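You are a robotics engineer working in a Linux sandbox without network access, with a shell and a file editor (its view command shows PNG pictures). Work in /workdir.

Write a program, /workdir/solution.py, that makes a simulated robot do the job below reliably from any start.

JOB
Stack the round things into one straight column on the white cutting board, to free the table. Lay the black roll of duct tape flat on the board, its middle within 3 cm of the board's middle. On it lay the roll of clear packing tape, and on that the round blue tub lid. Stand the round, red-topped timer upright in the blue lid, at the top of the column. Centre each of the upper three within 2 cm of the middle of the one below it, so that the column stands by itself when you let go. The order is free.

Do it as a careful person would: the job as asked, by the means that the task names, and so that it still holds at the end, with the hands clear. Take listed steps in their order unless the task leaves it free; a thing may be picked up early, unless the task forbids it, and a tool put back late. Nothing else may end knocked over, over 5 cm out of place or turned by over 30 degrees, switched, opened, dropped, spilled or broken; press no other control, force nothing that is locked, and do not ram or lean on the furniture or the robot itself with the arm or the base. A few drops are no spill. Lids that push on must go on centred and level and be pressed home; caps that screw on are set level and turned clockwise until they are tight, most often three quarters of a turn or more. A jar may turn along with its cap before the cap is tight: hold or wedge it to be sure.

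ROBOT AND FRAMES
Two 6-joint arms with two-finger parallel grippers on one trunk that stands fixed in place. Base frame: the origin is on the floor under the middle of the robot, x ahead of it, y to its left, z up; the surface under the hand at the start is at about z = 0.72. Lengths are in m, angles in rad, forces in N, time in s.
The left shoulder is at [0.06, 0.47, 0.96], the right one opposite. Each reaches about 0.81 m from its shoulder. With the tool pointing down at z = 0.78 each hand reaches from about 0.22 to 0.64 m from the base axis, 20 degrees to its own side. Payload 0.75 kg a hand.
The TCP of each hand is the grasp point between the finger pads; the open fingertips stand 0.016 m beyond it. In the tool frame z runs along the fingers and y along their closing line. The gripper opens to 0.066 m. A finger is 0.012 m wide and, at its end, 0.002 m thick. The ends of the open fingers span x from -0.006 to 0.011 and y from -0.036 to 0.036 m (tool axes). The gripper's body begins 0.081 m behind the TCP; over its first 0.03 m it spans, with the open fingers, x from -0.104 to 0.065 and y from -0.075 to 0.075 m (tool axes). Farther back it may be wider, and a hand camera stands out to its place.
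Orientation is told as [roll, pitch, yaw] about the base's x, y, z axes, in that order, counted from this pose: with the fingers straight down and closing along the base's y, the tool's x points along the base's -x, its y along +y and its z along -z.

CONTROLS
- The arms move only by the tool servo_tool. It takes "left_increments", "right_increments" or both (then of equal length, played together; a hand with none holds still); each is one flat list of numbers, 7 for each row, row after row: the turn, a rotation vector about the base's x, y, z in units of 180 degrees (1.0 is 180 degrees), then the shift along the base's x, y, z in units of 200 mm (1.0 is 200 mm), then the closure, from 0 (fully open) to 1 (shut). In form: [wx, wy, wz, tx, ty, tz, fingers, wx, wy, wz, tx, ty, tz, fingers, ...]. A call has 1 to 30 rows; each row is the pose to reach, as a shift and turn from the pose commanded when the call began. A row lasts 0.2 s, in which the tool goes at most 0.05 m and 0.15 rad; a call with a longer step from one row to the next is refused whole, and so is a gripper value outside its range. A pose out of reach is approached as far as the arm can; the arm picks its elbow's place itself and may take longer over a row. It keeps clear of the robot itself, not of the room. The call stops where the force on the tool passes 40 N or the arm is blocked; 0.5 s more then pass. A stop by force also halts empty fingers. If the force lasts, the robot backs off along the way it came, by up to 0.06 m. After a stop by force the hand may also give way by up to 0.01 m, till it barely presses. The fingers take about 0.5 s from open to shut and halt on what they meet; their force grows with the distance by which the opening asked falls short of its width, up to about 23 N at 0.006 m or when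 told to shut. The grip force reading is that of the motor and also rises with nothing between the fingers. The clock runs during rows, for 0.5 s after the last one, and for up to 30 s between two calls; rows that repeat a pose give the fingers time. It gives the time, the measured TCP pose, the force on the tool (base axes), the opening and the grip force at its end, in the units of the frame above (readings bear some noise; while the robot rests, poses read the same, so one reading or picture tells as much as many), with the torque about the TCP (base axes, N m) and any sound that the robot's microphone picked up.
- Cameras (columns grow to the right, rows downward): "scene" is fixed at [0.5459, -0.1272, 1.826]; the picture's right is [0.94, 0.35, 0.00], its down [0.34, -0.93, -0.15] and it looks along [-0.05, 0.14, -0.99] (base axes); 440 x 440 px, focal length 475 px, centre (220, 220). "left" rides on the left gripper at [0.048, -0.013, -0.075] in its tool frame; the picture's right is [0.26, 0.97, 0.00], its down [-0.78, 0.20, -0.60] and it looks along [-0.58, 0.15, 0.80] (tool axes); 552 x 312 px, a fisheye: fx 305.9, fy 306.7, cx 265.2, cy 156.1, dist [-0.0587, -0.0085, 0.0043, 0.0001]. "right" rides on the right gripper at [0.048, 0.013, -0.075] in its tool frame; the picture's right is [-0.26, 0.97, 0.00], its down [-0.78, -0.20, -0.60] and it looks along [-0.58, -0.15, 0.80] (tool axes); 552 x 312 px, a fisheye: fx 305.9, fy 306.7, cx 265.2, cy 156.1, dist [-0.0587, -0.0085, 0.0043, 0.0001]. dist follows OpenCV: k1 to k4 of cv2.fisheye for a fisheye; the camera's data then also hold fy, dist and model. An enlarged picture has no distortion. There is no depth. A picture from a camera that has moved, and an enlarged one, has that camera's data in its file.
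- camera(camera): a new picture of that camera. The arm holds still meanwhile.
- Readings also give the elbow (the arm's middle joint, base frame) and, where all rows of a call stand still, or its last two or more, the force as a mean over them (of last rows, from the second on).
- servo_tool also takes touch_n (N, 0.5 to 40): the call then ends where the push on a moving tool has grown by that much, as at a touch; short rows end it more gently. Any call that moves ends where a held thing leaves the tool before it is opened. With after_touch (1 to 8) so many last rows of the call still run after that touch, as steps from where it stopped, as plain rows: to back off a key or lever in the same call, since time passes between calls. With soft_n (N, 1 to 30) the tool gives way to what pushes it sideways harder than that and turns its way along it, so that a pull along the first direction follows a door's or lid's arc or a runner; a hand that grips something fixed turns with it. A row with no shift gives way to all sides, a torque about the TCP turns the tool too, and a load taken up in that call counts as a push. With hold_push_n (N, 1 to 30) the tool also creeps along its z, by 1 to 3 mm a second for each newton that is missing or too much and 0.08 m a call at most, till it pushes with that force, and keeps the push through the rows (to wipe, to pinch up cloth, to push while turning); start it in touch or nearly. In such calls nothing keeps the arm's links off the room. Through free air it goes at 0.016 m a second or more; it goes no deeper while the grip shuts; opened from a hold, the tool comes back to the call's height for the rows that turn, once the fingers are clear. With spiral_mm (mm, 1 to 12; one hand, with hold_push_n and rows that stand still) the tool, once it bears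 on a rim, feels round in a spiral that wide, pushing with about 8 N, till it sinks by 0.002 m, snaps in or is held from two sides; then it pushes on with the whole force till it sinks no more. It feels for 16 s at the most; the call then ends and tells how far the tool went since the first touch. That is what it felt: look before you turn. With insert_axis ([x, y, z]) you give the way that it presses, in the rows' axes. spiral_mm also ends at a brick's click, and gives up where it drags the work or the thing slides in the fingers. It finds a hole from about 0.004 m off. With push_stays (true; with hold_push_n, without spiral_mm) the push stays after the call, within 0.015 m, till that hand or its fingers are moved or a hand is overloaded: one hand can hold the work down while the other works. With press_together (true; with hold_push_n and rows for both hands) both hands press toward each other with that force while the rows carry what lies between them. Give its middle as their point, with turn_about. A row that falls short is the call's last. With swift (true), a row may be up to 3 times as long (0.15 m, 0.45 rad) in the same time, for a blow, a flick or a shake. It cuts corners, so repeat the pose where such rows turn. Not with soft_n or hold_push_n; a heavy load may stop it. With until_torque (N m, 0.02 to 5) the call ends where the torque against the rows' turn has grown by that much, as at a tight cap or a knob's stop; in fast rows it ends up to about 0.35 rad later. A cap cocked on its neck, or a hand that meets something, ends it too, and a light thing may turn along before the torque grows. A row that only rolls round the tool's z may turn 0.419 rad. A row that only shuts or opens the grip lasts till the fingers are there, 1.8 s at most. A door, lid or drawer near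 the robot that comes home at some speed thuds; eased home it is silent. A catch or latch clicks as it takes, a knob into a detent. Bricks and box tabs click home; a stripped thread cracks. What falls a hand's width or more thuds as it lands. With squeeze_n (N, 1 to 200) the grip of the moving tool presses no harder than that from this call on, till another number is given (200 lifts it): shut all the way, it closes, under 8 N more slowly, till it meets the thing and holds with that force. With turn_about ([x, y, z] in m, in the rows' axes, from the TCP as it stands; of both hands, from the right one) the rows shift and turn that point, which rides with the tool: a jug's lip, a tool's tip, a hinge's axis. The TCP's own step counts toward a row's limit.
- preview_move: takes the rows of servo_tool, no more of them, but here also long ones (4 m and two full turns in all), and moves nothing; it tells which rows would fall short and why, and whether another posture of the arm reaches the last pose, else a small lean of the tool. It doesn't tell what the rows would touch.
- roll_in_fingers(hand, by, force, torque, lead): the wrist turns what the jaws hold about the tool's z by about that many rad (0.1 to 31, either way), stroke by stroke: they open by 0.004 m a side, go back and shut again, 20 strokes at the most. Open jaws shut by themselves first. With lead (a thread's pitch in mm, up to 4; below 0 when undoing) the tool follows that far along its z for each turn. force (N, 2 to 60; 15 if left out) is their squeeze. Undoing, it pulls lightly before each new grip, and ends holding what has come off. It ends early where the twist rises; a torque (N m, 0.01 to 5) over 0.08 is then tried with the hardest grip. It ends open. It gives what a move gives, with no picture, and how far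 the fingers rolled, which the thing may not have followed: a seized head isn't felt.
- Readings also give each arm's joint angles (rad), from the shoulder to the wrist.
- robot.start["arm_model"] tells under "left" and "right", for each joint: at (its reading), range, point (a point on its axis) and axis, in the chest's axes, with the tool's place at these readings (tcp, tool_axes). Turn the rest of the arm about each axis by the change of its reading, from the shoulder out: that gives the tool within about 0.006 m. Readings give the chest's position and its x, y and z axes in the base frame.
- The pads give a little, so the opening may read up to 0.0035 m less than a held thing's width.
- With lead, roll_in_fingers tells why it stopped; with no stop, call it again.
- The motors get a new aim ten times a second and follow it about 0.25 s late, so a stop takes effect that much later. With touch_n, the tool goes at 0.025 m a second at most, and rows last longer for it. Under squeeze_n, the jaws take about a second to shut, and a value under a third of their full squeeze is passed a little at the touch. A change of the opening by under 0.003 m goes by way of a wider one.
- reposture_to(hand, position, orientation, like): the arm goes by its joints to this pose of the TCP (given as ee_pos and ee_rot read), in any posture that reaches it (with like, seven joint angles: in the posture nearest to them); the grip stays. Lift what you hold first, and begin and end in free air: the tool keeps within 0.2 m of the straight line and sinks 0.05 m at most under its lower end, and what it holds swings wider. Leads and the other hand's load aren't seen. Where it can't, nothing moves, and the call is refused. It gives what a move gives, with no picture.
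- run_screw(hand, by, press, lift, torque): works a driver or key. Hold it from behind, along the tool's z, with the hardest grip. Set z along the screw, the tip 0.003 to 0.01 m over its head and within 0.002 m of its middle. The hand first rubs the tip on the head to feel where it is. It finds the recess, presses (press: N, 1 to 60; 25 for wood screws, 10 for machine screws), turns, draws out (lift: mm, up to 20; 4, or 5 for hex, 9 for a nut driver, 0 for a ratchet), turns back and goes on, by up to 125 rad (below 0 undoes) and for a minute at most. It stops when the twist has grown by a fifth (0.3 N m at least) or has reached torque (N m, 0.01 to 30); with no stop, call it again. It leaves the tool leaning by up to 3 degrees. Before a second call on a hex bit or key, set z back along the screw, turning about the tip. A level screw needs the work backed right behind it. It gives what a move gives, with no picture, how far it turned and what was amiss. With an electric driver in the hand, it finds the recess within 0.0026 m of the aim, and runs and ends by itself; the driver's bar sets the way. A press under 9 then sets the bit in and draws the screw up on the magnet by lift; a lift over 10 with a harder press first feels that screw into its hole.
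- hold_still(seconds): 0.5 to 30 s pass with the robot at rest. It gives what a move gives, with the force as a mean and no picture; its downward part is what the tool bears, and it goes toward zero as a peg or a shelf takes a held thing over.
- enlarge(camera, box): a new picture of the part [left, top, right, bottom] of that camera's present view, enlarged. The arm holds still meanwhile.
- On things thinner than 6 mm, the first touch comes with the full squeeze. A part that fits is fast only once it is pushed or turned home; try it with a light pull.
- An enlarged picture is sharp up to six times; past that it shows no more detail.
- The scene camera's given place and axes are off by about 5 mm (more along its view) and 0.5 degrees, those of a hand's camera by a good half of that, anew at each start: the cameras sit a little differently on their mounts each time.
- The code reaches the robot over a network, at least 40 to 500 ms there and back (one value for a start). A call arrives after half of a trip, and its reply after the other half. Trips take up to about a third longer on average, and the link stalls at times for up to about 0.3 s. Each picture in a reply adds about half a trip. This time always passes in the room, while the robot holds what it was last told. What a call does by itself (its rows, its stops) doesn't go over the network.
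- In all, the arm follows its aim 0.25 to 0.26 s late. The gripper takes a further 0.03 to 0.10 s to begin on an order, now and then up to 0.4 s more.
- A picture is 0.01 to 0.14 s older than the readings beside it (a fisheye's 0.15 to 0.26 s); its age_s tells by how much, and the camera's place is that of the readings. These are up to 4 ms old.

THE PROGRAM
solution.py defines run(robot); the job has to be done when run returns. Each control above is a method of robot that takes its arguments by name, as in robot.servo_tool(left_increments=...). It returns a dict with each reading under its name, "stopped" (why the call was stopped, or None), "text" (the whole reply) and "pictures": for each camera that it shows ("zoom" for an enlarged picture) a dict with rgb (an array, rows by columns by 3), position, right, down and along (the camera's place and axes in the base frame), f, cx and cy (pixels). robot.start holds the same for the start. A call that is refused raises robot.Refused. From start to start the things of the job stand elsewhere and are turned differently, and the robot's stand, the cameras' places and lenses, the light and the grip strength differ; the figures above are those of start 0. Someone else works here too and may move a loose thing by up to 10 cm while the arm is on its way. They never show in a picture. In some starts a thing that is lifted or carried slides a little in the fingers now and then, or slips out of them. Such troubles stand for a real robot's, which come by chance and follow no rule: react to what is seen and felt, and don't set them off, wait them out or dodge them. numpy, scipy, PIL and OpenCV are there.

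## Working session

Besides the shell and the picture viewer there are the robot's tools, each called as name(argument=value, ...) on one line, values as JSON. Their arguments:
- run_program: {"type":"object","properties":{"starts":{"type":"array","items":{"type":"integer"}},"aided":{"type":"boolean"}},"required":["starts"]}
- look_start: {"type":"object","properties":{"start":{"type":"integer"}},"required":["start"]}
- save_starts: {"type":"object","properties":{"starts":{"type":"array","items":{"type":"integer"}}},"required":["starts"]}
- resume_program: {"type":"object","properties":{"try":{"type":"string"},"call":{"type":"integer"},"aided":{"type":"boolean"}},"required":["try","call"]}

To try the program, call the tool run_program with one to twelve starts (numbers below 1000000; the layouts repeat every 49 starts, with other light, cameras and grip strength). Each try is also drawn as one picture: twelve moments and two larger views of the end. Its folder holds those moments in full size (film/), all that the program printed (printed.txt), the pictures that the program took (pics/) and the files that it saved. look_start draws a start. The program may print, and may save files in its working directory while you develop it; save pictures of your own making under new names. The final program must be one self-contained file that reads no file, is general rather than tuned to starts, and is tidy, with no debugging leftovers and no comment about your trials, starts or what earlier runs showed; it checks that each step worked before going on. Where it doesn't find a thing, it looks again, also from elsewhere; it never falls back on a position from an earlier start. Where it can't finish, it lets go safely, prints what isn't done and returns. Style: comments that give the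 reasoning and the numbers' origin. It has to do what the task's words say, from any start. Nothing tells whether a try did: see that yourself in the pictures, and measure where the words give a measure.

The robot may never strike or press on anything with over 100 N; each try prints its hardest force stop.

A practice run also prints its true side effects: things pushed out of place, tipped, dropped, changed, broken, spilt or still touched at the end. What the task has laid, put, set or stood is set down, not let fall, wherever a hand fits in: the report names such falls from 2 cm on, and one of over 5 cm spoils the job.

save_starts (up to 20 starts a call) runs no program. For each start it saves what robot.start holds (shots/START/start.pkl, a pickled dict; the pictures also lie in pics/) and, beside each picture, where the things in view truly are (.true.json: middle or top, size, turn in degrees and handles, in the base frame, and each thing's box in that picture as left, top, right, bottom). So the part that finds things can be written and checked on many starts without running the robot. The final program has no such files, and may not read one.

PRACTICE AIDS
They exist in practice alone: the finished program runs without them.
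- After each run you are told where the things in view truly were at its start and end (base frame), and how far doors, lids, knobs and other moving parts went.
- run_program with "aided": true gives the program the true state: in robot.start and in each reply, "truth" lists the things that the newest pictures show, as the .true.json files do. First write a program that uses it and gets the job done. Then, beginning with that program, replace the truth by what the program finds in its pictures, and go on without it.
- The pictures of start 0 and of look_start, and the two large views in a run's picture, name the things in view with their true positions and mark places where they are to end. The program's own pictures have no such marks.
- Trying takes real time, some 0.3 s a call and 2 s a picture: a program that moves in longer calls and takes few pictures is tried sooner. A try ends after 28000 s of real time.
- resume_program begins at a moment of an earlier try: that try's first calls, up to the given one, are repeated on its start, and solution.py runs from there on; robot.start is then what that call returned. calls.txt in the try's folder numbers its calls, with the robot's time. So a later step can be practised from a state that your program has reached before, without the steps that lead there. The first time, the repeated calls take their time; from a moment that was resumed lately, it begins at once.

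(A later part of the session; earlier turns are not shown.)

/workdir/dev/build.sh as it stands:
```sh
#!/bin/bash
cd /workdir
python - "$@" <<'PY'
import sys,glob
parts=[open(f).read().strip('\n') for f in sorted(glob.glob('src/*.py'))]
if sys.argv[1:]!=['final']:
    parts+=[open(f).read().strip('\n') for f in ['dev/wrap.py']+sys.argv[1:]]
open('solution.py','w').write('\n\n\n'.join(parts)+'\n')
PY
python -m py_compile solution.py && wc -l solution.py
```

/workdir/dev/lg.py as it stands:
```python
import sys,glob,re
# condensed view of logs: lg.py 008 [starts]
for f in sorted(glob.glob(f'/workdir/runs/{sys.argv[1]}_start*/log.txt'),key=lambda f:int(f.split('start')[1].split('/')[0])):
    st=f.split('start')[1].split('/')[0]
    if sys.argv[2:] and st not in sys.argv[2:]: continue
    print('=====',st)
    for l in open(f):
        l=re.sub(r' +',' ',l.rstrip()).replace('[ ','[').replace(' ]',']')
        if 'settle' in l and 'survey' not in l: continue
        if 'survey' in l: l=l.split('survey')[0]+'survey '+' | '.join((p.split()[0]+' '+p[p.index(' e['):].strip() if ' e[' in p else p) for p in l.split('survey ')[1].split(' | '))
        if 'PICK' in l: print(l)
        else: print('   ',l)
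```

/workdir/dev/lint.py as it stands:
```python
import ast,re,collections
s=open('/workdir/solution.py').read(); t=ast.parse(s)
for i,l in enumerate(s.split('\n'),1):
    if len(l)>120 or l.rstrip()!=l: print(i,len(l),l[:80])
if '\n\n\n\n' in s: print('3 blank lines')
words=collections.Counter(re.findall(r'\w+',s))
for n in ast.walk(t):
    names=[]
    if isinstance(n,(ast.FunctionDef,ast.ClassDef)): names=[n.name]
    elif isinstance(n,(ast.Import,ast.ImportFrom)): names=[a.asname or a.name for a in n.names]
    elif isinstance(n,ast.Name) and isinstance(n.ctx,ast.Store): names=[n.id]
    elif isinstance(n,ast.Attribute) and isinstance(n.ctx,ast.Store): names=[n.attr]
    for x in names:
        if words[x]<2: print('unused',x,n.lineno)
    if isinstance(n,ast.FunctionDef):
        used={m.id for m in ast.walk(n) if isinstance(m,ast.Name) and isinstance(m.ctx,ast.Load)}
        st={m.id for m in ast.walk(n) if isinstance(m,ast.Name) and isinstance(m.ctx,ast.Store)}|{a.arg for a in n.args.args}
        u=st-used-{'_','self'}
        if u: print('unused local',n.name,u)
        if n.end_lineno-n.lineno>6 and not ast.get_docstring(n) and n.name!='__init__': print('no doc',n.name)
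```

run_program(starts=[9827,49028,1100,1159,1240,1262], aided=true)

```text
start 9827: the program ran to its end; ended at 291 s after 194 calls; force stops 0; side effects: none; picture: runs/025_start9827/film.png
truly, at the start (base frame, m): duct tape middle [0.714, 0.294, 0.744], turned 29.0 degrees; cutting board top [0.479, -0.107, 0.731], turned -88.0 degrees; packing tape roll middle [0.457, 0.328, 0.744], turned -56.0 degrees; tub lid middle [0.487, -0.367, 0.729], turned -160.0 degrees; kitchen timer middle [0.359, -0.364, 0.737], turned -35.0 degrees; cutting board middle [0.479, -0.107, 0.726], turned -88.0 degrees; steel ruler middle [0.456, 0.1, 0.721], turned -179.0 degrees; loose tape end middle [0.459, 0.399, 0.744], turned to 0.0 degrees (shut -12.0, open 100.0); timer dial middle [0.359, -0.364, 0.768], turned to 0.0 degrees (shut 0.0, open 355.0); tape strip middle [0.594, 0.423, 0.72], turned -110.0 degrees; pencil middle [0.43, -0.465, 0.724], turned 7.0 degrees
truly, at the end (base frame, m): duct tape middle [0.48, -0.113, 0.755], turned -15.0 degrees; packing tape roll middle [0.481, -0.114, 0.803], turned -127.0 degrees; tub lid middle [0.483, -0.119, 0.836], turned -177.0 degrees; kitchen timer middle [0.488, -0.116, 0.849], turned -17.0 degrees; tape machine lever middle [0.418, -0.695, 0.833], turned to -0.0 degrees (shut 0.0, open 65.0); tape machine cover middle [0.363, -0.605, 0.799], turned to -0.0 degrees (shut 0.0, open 105.0); glue gun switch middle [0.412, -0.828, 0.83], slid to 0.0 (shut 0.0, open 0.007); glue stick in the gun middle [0.383, -0.877, 0.825], slid to 0.0 (shut 0.0, open 0.055); hot glue gun middle [0.428, -0.8, 0.774], turned 60.0 degrees; tape machine middle [0.408, -0.605, 0.76], turned -90.0 degrees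; glue gun trigger middle [0.422, -0.81, 0.763], turned to -0.0 degrees (shut 0.0, open 20.0); pencil middle [0.43, -0.465, 0.724], turned 7.0 degrees; hot glue gun plug middle [0.41, -1.078, 0.86], turned -180.0 degrees; hot glue gun cord middle [0.407, -1.0, 0.744]; five-cornered cardboard offcut middle [0.505, -0.916, 0.722], turned -78.0 degrees; marker pen middle [0.615, -0.681, 0.729], turned -55.0 degrees
truly, parts that move: loose tape end turns from -12 (shut) to 100 (open) degrees: 0 at the start, -1.2 to 0 on the way, -1.1 at the end; timer dial turns from 0 (shut) to 355 (open) degrees: 0 at the start, 0 to 0 on the way, 0 at the end; tape machine lever turns from 0 (shut) to 65 (open) degrees: -0 at the start, -0 to -0 on the way, -0 at the end; tape machine cover turns from 0 (shut) to 105 (open) degrees: -0 at the start, -0 to -0 on the way, -0 at the end; glue gun trigger turns from 0 (shut) to 20 (open) degrees: -0 at the start, -0 to -0 on the way, -0 at the end; end of the front tape strip turns from 0 (shut) to 150 (open) degrees: -0.1 at the start, -0.1 to -0.1 on the way, -0.1 at the end; end of the middle tape strip turns from 0 (shut) to 150 (open) degrees: -24 at the start, -24 to -24 on the way, -24 at the end; end of the back tape strip turns from 0 (shut) to 150 (open) degrees: -23.9 at the start, -23.9 to -23.9 on the way, -23.9 at the end
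The column stands.

start 49028: the program ran to its end; ended at 374 s after 195 calls; force stops 0; side effects: none; picture: runs/025_start49028/film.png
truly, at the start (base frame, m): duct tape middle [0.535, 0.399, 0.744], turned 174.0 degrees; cutting board top [0.556, -0.013, 0.731], turned -87.0 degrees; packing tape roll middle [0.375, 0.384, 0.744], turned 44.0 degrees; tub lid middle [0.624, -0.305, 0.729], turned -34.0 degrees; kitchen timer middle [0.382, -0.31, 0.737], turned 169.0 degrees; loose tape end middle [0.305, 0.373, 0.744], turned to 0.0 degrees (shut -12.0, open 100.0); steel ruler middle [0.481, 0.208, 0.721], turned -180.0 degrees; cutting board middle [0.556, -0.013, 0.726], turned -87.0 degrees; timer dial middle [0.382, -0.31, 0.768], turned to 0.0 degrees (shut 0.0, open 355.0)
truly, at the end (base frame, m): duct tape middle [0.566, -0.016, 0.755], turned 47.0 degrees; packing tape roll middle [0.556, -0.013, 0.803], turned -22.0 degrees; tub lid middle [0.554, -0.005, 0.836], turned -26.0 degrees; kitchen timer middle [0.553, -0.007, 0.849], turned -109.0 degrees; tape machine lever middle [0.468, -0.645, 0.833], turned to -0.0 degrees (shut 0.0, open 65.0); glue gun switch middle [0.461, -0.778, 0.83], slid to 0.0 (shut 0.0, open 0.007); glue stick in the gun middle [0.433, -0.827, 0.825], slid to 0.0 (shut 0.0, open 0.055); tape machine cover middle [0.413, -0.555, 0.799], turned to -0.0 degrees (shut 0.0, open 105.0); hot glue gun middle [0.478, -0.75, 0.774], turned 60.0 degrees; glue gun trigger middle [0.472, -0.76, 0.763], turned to -0.0 degrees (shut 0.0, open 20.0); tape machine middle [0.458, -0.555, 0.76], turned -90.0 degrees; hot glue gun plug middle [0.46, -1.028, 0.86], turned 180.0 degrees; hot glue gun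 cord middle [0.457, -0.95, 0.744]; five-cornered cardboard offcut middle [0.555, -0.866, 0.722], turned -78.0 degrees; pencil middle [0.48, -0.415, 0.724], turned 7.0 degrees
truly, parts that move: loose tape end turns from -12 (shut) to 100 (open) degrees: 0 at the start, 0 to 1.7 on the way, 1.7 at the end; timer dial turns from 0 (shut) to 355 (open) degrees: 0 at the start, 0 to 0 on the way, 0 at the end; tape machine lever turns from 0 (shut) to 65 (open) degrees: -0 at the start, -0 to -0 on the way, -0 at the end; glue gun switch slides from 0 (shut) to 7 (open) mm: 0 at the start, 0 to 0 on the way, 0 at the end; glue stick in the gun slides from 0 (shut) to 55 (open) mm: 0 at the start, 0 to 0 on the way, 0 at the end; tape machine cover turns from 0 (shut) to 105 (open) degrees: -0 at the start, -0 to -0 on the way, -0 at the end; glue gun trigger turns from 0 (shut) to 20 (open) degrees: -0 at the start, -0 to -0 on the way, -0 at the end; bend of the front tape strip turns from 0 (shut) to 100 (open) degrees: -0.2 at the start, -0.2 to -0.2 on the way, -0.2 at the end
Looking again after this: the right hand's camera does not show the packing tape where it was.
The column stands.

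start 1100: the program ran to its end; ended at 309 s after 181 calls; force stops 0; side effects: none; picture: runs/025_start1100/film.png
truly, at the start (base frame, m): duct tape middle [0.651, 0.365, 0.744], turned 91.0 degrees; cutting board top [0.571, 0.02, 0.731], turned 92.0 degrees; packing tape roll middle [0.475, 0.295, 0.744], turned -9.0 degrees; tub lid middle [0.614, -0.326, 0.729], turned -3.0 degrees; kitchen timer middle [0.362, -0.243, 0.737], turned -175.0 degrees; timer dial middle [0.362, -0.243, 0.768], turned to 0.0 degrees (shut 0.0, open 355.0); loose tape end middle [0.424, 0.345, 0.744], turned to 0.0 degrees (shut -12.0, open 100.0); steel ruler middle [0.506, 0.208, 0.721], turned -180.0 degrees; cutting board middle [0.571, 0.02, 0.726], turned 92.0 degrees; pencil middle [0.43, -0.415, 0.724], turned 7.0 degrees
truly, at the end (base frame, m): duct tape middle [0.566, 0.016, 0.755], turned 102.0 degrees; packing tape roll middle [0.567, 0.014, 0.803], turned 48.0 degrees; tub lid middle [0.569, 0.012, 0.836], turned 84.0 degrees; kitchen timer middle [0.571, 0.013, 0.849], turned -151.0 degrees; tape machine lever middle [0.418, -0.645, 0.833], turned to -0.0 degrees (shut 0.0, open 65.0); glue gun switch middle [0.411, -0.778, 0.83], slid to 0.0 (shut 0.0, open 0.007); glue stick in the gun middle [0.383, -0.827, 0.825], slid to 0.0 (shut 0.0, open 0.055); tape machine cover middle [0.363, -0.555, 0.799], turned to -0.0 degrees (shut 0.0, open 105.0); hot glue gun middle [0.428, -0.75, 0.774], turned 60.0 degrees; glue gun trigger middle [0.422, -0.76, 0.763], turned to -0.0 degrees (shut 0.0, open 20.0); tape machine middle [0.408, -0.555, 0.76], turned -90.0 degrees; hot glue gun plug middle [0.41, -1.028, 0.86], turned 180.0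 degrees; hot glue gun cord middle [0.407, -0.95, 0.744]; five-cornered cardboard offcut middle [0.505, -0.866, 0.722], turned -78.0 degrees; pencil middle [0.43, -0.415, 0.724], turned 7.0 degrees; cardboard patch middle [0.6, -0.712, 0.722], turned -5.0 degrees
truly, parts that move: timer dial turns from 0 (shut) to 355 (open) degrees: 0 at the start, 0 to 0 on the way, 0 at the end; loose tape end turns from -12 (shut) to 100 (open) degrees: 0 at the start, -0.3 to 0 on the way, -0.2 at the end; tape machine lever turns from 0 (shut) to 65 (open) degrees: -0 at the start, -0 to -0 on the way, -0 at the end; glue gun switch slides from 0 (shut) to 7 (open) mm: 0 at the start, 0 to 0 on the way, 0 at the end; glue stick in the gun slides from 0 (shut) to 55 (open) mm: 0 at the start, 0 to 0 on the way, 0 at the end; tape machine cover turns from 0 (shut) to 105 (open) degrees: -0 at the start, -0 to -0 on the way, -0 at the end; glue gun trigger turns from 0 (shut) to 20 (open) degrees: -0 at the start, -0 to -0 on the way, -0 at the end; end of the front tape strip turns from 0 (shut) to 150 (open) degrees: -0.1 at the start, -0.1 to -0.1 on the way, -0.1 at the end
The column stands.

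start 1159: the program ran to its end; ended at 483 s after 263 calls; force stops 0; side effects: none; picture: runs/025_start1159/film.png
truly, at the start (base frame, m): duct tape middle [0.511, 0.208, 0.744], turned -122.0 degrees; cutting board top [0.479, -0.136, 0.731], turned -88.0 degrees; packing tape roll middle [0.348, 0.249, 0.744], turned -65.0 degrees; tub lid middle [0.651, -0.388, 0.729], turned -95.0 degrees; kitchen timer middle [0.434, -0.352, 0.737], turned -4.0 degrees; cutting board middle [0.479, -0.136, 0.726], turned -88.0 degrees; loose tape end middle [0.361, 0.319, 0.744], turned to -0.0 degrees (shut -12.0, open 100.0); timer dial middle [0.434, -0.352, 0.768], turned to 0.0 degrees (shut 0.0, open 355.0); steel ruler middle [0.456, 0.071, 0.721], turned -180.0 degrees; pencil middle [0.43, -0.465, 0.724], turned 7.0 degrees; cardboard strip middle [0.575, -0.485, 0.722], turned 3.0 degrees
truly, at the end (base frame, m): duct tape middle [0.474, -0.141, 0.755], turned 176.0 degrees; packing tape roll middle [0.478, -0.138, 0.803], turned -142.0 degrees; tub lid middle [0.478, -0.137, 0.836], turned -78.0 degrees; kitchen timer middle [0.481, -0.139, 0.849], turned 13.0 degrees; tape machine lever middle [0.418, -0.695, 0.833], turned to -0.0 degrees (shut 0.0, open 65.0); tape machine cover middle [0.363, -0.605, 0.799], turned to -0.0 degrees (shut 0.0, open 105.0); glue gun switch middle [0.411, -0.828, 0.83], slid to 0.0 (shut 0.0, open 0.007); glue stick in the gun middle [0.383, -0.877, 0.825], slid to 0.0 (shut 0.0, open 0.055); hot glue gun middle [0.428, -0.8, 0.774], turned 60.0 degrees; tape machine middle [0.408, -0.605, 0.76], turned -90.0 degrees; glue gun trigger middle [0.422, -0.81, 0.763], turned to -0.0 degrees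 (shut 0.0, open 20.0); pencil middle [0.43, -0.465, 0.724], turned 7.0 degrees; hot glue gun plug middle [0.41, -1.078, 0.86], turned 180.0 degrees; hot glue gun cord middle [0.407, -1.0, 0.744]; five-cornered cardboard offcut middle [0.505, -0.916, 0.722], turned -78.0 degrees; cardboard patch middle [0.6, -0.762, 0.722], turned -5.0 degrees
truly, parts that move: loose tape end turns from -12 (shut) to 100 (open) degrees: -0 at the start, -0 to 2.3 on the way, 2.2 at the end; timer dial turns from 0 (shut) to 355 (open) degrees: 0 at the start, 0 to 0 on the way, 0 at the end; tape machine lever turns from 0 (shut) to 65 (open) degrees: -0 at the start, -0 to -0 on the way, -0 at the end; tape machine cover turns from 0 (shut) to 105 (open) degrees: -0 at the start, -0 to -0 on the way, -0 at the end; glue gun switch slides from 0 (shut) to 7 (open) mm: 0 at the start, 0 to 0 on the way, 0 at the end; glue gun trigger turns from 0 (shut) to 20 (open) degrees: -0 at the start, -0 to -0 on the way, -0 at the end; end of the front tape strip turns from 0 (shut) to 150 (open) degrees: -0.1 at the start, -0.1 to -0.1 on the way, -0.1 at the end; glue stick in the gun slides from 0 (shut) to 55 (open) mm: 0 at the start, 0 to 0 on the way, 0 at the end
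The column stands.

start 1240: the program ran to its end; ended at 344 s after 224 calls; force stops 0; side effects: none; picture: runs/025_start1240/film.png
truly, at the start (base frame, m): duct tape middle [0.6, 0.22, 0.744], turned 75.0 degrees; cutting board top [0.466, -0.177, 0.731], turned 91.0 degrees; packing tape roll middle [0.33, 0.287, 0.744], turned 178.0 degrees; tub lid middle [0.615, -0.429, 0.729], turned 28.0 degrees; kitchen timer middle [0.384, -0.408, 0.737], turned 104.0 degrees; loose tape end middle [0.387, 0.244, 0.744], turned to 0.0 degrees (shut -12.0, open 100.0); cutting board middle [0.466, -0.177, 0.726], turned 91.0 degrees; steel ruler middle [0.456, 0.039, 0.721], turned -179.0 degrees; timer dial middle [0.384, -0.408, 0.768], turned to 0.0 degrees (shut 0.0, open 355.0)
truly, at the end (base frame, m): duct tape middle [0.462, -0.181, 0.755], turned -5.0 degrees; packing tape roll middle [0.462, -0.178, 0.803], turned 42.0 degrees; tub lid middle [0.467, -0.171, 0.836], turned 25.0 degrees; kitchen timer middle [0.47, -0.171, 0.849], turned 131.0 degrees; tape machine lever middle [0.418, -0.745, 0.833], turned to -0.0 degrees (shut 0.0, open 65.0); tape machine cover middle [0.363, -0.655, 0.799], turned to -0.0 degrees (shut 0.0, open 105.0); glue gun switch middle [0.412, -0.878, 0.83], slid to 0.0 (shut 0.0, open 0.007); tape machine middle [0.408, -0.655, 0.76], turned -90.0 degrees; glue stick in the gun middle [0.383, -0.927, 0.825], slid to 0.0 (shut 0.0, open 0.055); hot glue gun middle [0.428, -0.85, 0.774], turned 60.0 degrees; glue gun trigger middle [0.422, -0.86, 0.763], turned to -0.0 degrees (shut 0.0, open 20.0); pencil middle [0.43, -0.515, 0.724], turned 7.0 degrees; marker pen middle [0.615, -0.731, 0.729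], turned -55.0 degrees; cardboard strip middle [0.575, -0.535, 0.722], turned 3.0 degrees; cardboard patch middle [0.6, -0.812, 0.722], turned -5.0 degrees; five-cornered cardboard offcut middle [0.505, -0.966, 0.722], turned -78.0 degrees
truly, parts that move: loose tape end turns from -12 (shut) to 100 (open) degrees: 0 at the start, 0 to 2.1 on the way, 2.1 at the end; timer dial turns from 0 (shut) to 355 (open) degrees: 0 at the start, 0 to 0 on the way, 0 at the end; tape machine cover turns from 0 (shut) to 105 (open) degrees: -0 at the start, -0 to -0 on the way, -0 at the end; tape machine lever turns from 0 (shut) to 65 (open) degrees: -0 at the start, -0 to -0 on the way, -0 at the end; glue gun switch slides from 0 (shut) to 7 (open) mm: 0 at the start, 0 to 0 on the way, 0 at the end; glue stick in the gun slides from 0 (shut) to 55 (open) mm: 0 at the start, 0 to 0 on the way, 0 at the end; glue gun trigger turns from 0 (shut) to 20 (open) degrees: -0 at the start, -0 to -0 on the way, -0 at the end; end of the middle tape strip turns from 0 (shut) to 150 (open) degrees: -24 at the start, -24 to -24 on the way, -24 at the end
The column stands.

start 1262: the program ran to its end; ended at 253 s after 149 calls; force stops 0; side effects: none; picture: runs/025_start1262/film.png
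truly, at the start (base frame, m): duct tape middle [0.679, 0.32, 0.744], turned -86.0 degrees; cutting board top [0.479, -0.021, 0.731], turned -88.0 degrees; packing tape roll middle [0.356, 0.266, 0.744], turned -180.0 degrees; tub lid middle [0.569, -0.346, 0.729], turned 126.0 degrees; kitchen timer middle [0.429, -0.301, 0.737], turned 137.0 degrees; cutting board middle [0.479, -0.021, 0.726], turned -88.0 degrees; timer dial middle [0.429, -0.301, 0.768], turned to 0.0 degrees (shut 0.0, open 355.0); steel ruler middle [0.456, 0.186, 0.721], turned -180.0 degrees; loose tape end middle [0.414, 0.225, 0.744], turned to 0.0 degrees (shut -12.0, open 100.0)
truly, at the end (base frame, m): duct tape middle [0.474, -0.025, 0.755], turned -111.0 degrees; cutting board top [0.479, -0.021, 0.731], turned -88.0 degrees; packing tape roll middle [0.472, -0.027, 0.803], turned -119.0 degrees; tub lid middle [0.478, -0.026, 0.836], turned 146.0 degrees; kitchen timer middle [0.476, -0.022, 0.849], turned 122.0 degrees; tape machine lever middle [0.418, -0.695, 0.833], turned to -0.0 degrees (shut 0.0, open 65.0); tape machine cover middle [0.363, -0.605, 0.799], turned to -0.0 degrees (shut 0.0, open 105.0); glue gun switch middle [0.411, -0.828, 0.83], slid to 0.0 (shut 0.0, open 0.007); glue stick in the gun middle [0.383, -0.877, 0.825], slid to 0.0 (shut 0.0, open 0.055); hot glue gun middle [0.428, -0.8, 0.774], turned 60.0 degrees; tape machine middle [0.408, -0.605, 0.76], turned -90.0 degrees; glue gun trigger middle [0.422, -0.81, 0.763], turned to -0.0 degrees (shut 0.0, open 20.0); pencil middle [0.43, -0.465, 0.724], turned 7.0 degrees; hot glue gun plug middle [0.41, -1.078, 0.86], turned 180.0 degrees; hot glue gun cord middle [0.407, -1.0, 0.744]; five-cornered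 cardboard offcut middle [0.505, -0.916, 0.722], turned -78.0 degrees
truly, parts that move: timer dial turns from 0 (shut) to 355 (open) degrees: 0 at the start, 0 to 0 on the way, 0 at the end; loose tape end turns from -12 (shut) to 100 (open) degrees: 0 at the start, -12 to 0 on the way, -12 at the end; tape machine lever turns from 0 (shut) to 65 (open) degrees: -0 at the start, -0 to -0 on the way, -0 at the end; tape machine cover turns from 0 (shut) to 105 (open) degrees: -0 at the start, -0 to -0 on the way, -0 at the end; glue gun switch slides from 0 (shut) to 7 (open) mm: 0 at the start, 0 to 0 on the way, 0 at the end; glue stick in the gun slides from 0 (shut) to 55 (open) mm: 0 at the start, 0 to 0 on the way, 0 at the end; glue gun trigger turns from 0 (shut) to 20 (open) degrees: -0 at the start, -0 to -0 on the way, -0 at the end; end of the front tape strip turns from 0 (shut) to 150 (open) degrees: -0.1 at the start, -0.1 to -0.1 on the way, -0.1 at the end
The column stands.
```

View /workdir/runs/025_start1159/film.png

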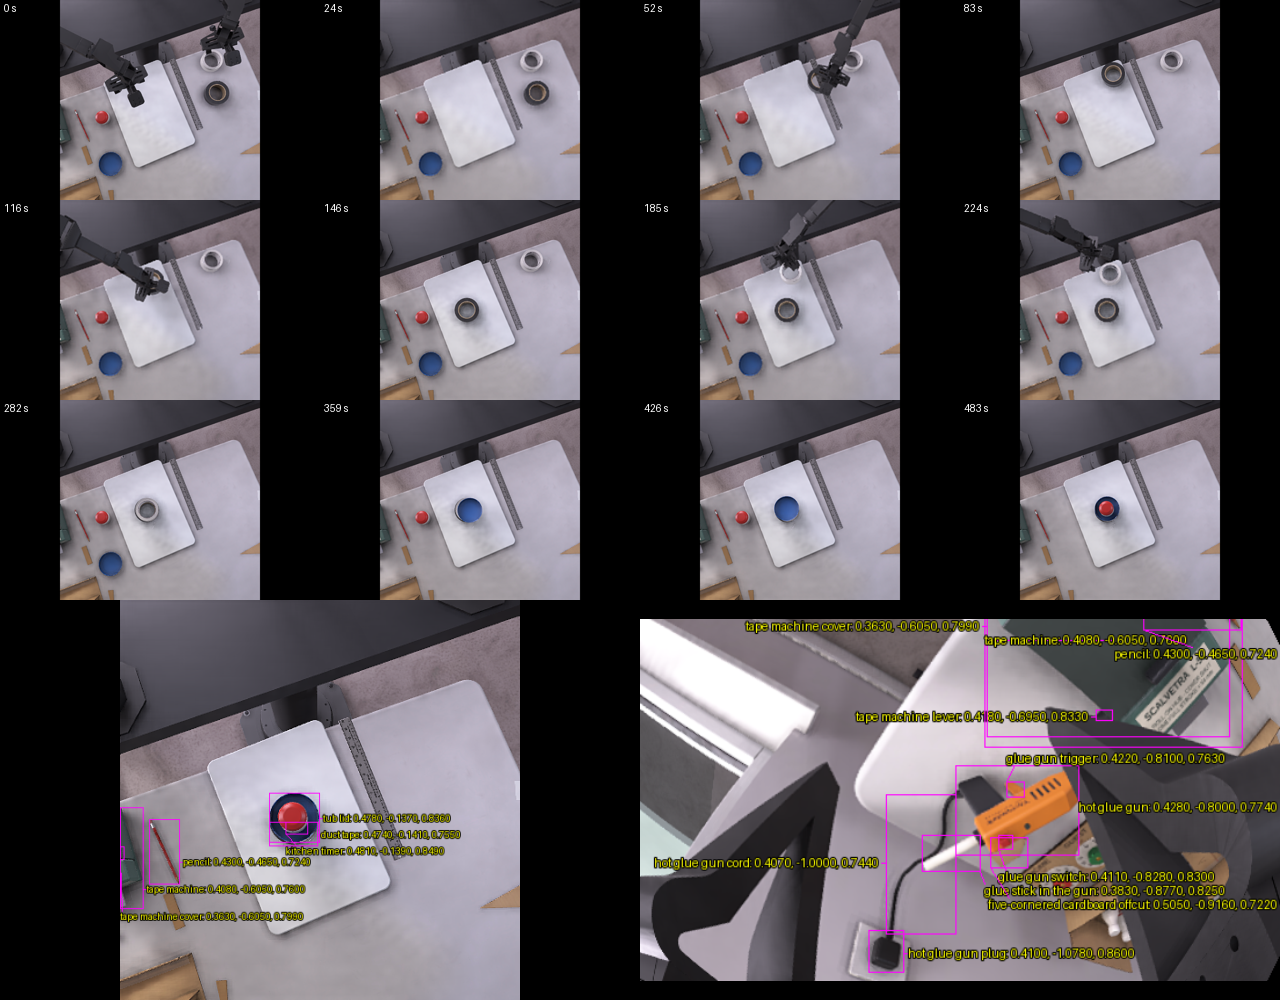

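```bash
cd /workdir && python dev/lg.py 025 1159 2>/dev/null | grep -E "PICK|survey|Looking|Once" | cut -c1-260; dev/build.sh final; python dev/lint.py; grep -nEi "truth|open\(|pickle|trial|start [0-9]|debug|TODO" solution.py; awk 'length>120' solution.py | wc -l
```

```text
    [7 11] survey duct e[-1.6 -1.2 0.] l0/0 off348 | pack e[-2.5 -1.6 0.] l0/0 off169 | tub e[1. -3.6 0.] l1/0 off709 | time e[-0.2 -3.9 0.] l1/0 off221 | board [479. -136.]
[7 11] PICK duct tape left cost 1.01 tilt 0.22 side 1 h -0.26->-1.05 [509.4 206.8 720.] -> [315. -63.1 731.5] want [5.2 48. 35.4]
    [41 83] survey duct e[-1.6 -2.7 0.5] l0/0 off181 | pack e[-2.5 -1.5 0.] l0/0 off304 | tub e[1.2 -3.5 0.] l1/0 off709 | time e[-0.2 -3.9 0.] l1/0 off221 | board [479. -136.]
[41 83] PICK duct tape right cost 0.00 tilt 0.22 side -1 h 0.87->0.61 [316.4 -54.7 731.5] -> [476.3 -139.9 731.5] want [5.2 -48. 35.4]
    [78 146] survey duct e[-0.1 -2.2 0.5] l4/0 off4 | pack e[-2.5 -1.6 0.] l0/0 off411 | tub e[1.2 -3.5 0.] l0/0 off709 | time e[-0.2 -3.9 0.] l1/0 off221 | board [479. -136.]
[78 146] PICK packing tape left cost 1.04 tilt 0.22 side -1 h -0.35->-1.22 [345.5 247.4 720.] -> [309.7 -58.4 731.5] want [5.2 -45. 35.4]
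    [113 212] survey duct e[-0.1 -2.2 0.5] l4/0 off4 | pack e[-2. -2.4 0.5] l0/0 off182 | tub e[1.2 -3.5 0.] l0/0 off473 | time e[-0.2 -3.9 0.] l1/0 off221 | board [479. -136.]
[113 212] PICK packing tape right cost 0.00 tilt 0.22 side -1 h 0.87->0.61 [308. -67.4 731.5] -> [473.9 -143.2 779.5] want [5.2 -45. 35.4]
    [153 282] survey duct e[-0.1 -2.2 0.5] l4/0 off4 | pack e[-0.7 -3. 0.5] l1/0 off4 | tub e[1.2 -3.5 0.] l0/0 off306 | time e[-0.2 -3.9 0.] l1/0 off221 | board [479. -136.]
[153 282] PICK tub lid right cost 0.11 tilt 0.22 side 1 h 0.70->0.79 [652.2 -391.5 720.] -> [477.3 -141. 827.5] want [1.3 54. 25.4]
    [194 358] survey duct e[-0.1 -2.2 0.5] l4/0 off4 | pack e[-0.7 -3. 0.5] l1/0 off4 | tub e[-0.3 -1.9 -0.5] l2/0 off16 | time e[-0.2 -3.9 0.] l1/0 off233 | board [479. -136.]
[194 358] PICK tub lid right cost 0.01 tilt 0.22 side 1 h 0.70->0.79 [488.7 -129.9 827.5] -> [477.3 -141. 827.5] want [1.3 54. 25.4]
    [233 425] survey duct e[-0.1 -2.2 0.5] l4/0 off4 | pack e[-0.7 -3. 0.5] l1/0 off4 | tub e[-0.3 -2.9 -0.5] l3/0 off1 | time e[-0.2 -3.9 0.] l1/0 off219 | board [479. -136.]
[233 425] PICK timer right cost 0.01 tilt 0.22 side 0 h 0.26->0.70 [433.8 -355.9 720.] -> [476.7 -140.9 831.5] want [0. 0. 33.4]
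    [263 480] survey duct e[-0.1 -2.2 0.5] l4/0 off4 | pack e[-0.7 -3. 0.5] l1/0 off4 | tub e[-0. -2.2 0.5] l1/0 off2 | time e[-0.8 -2.5 -0.5] l1/0 off3 | board [479. -136.]
1255 solution.py
unused __add__ 141
0
```

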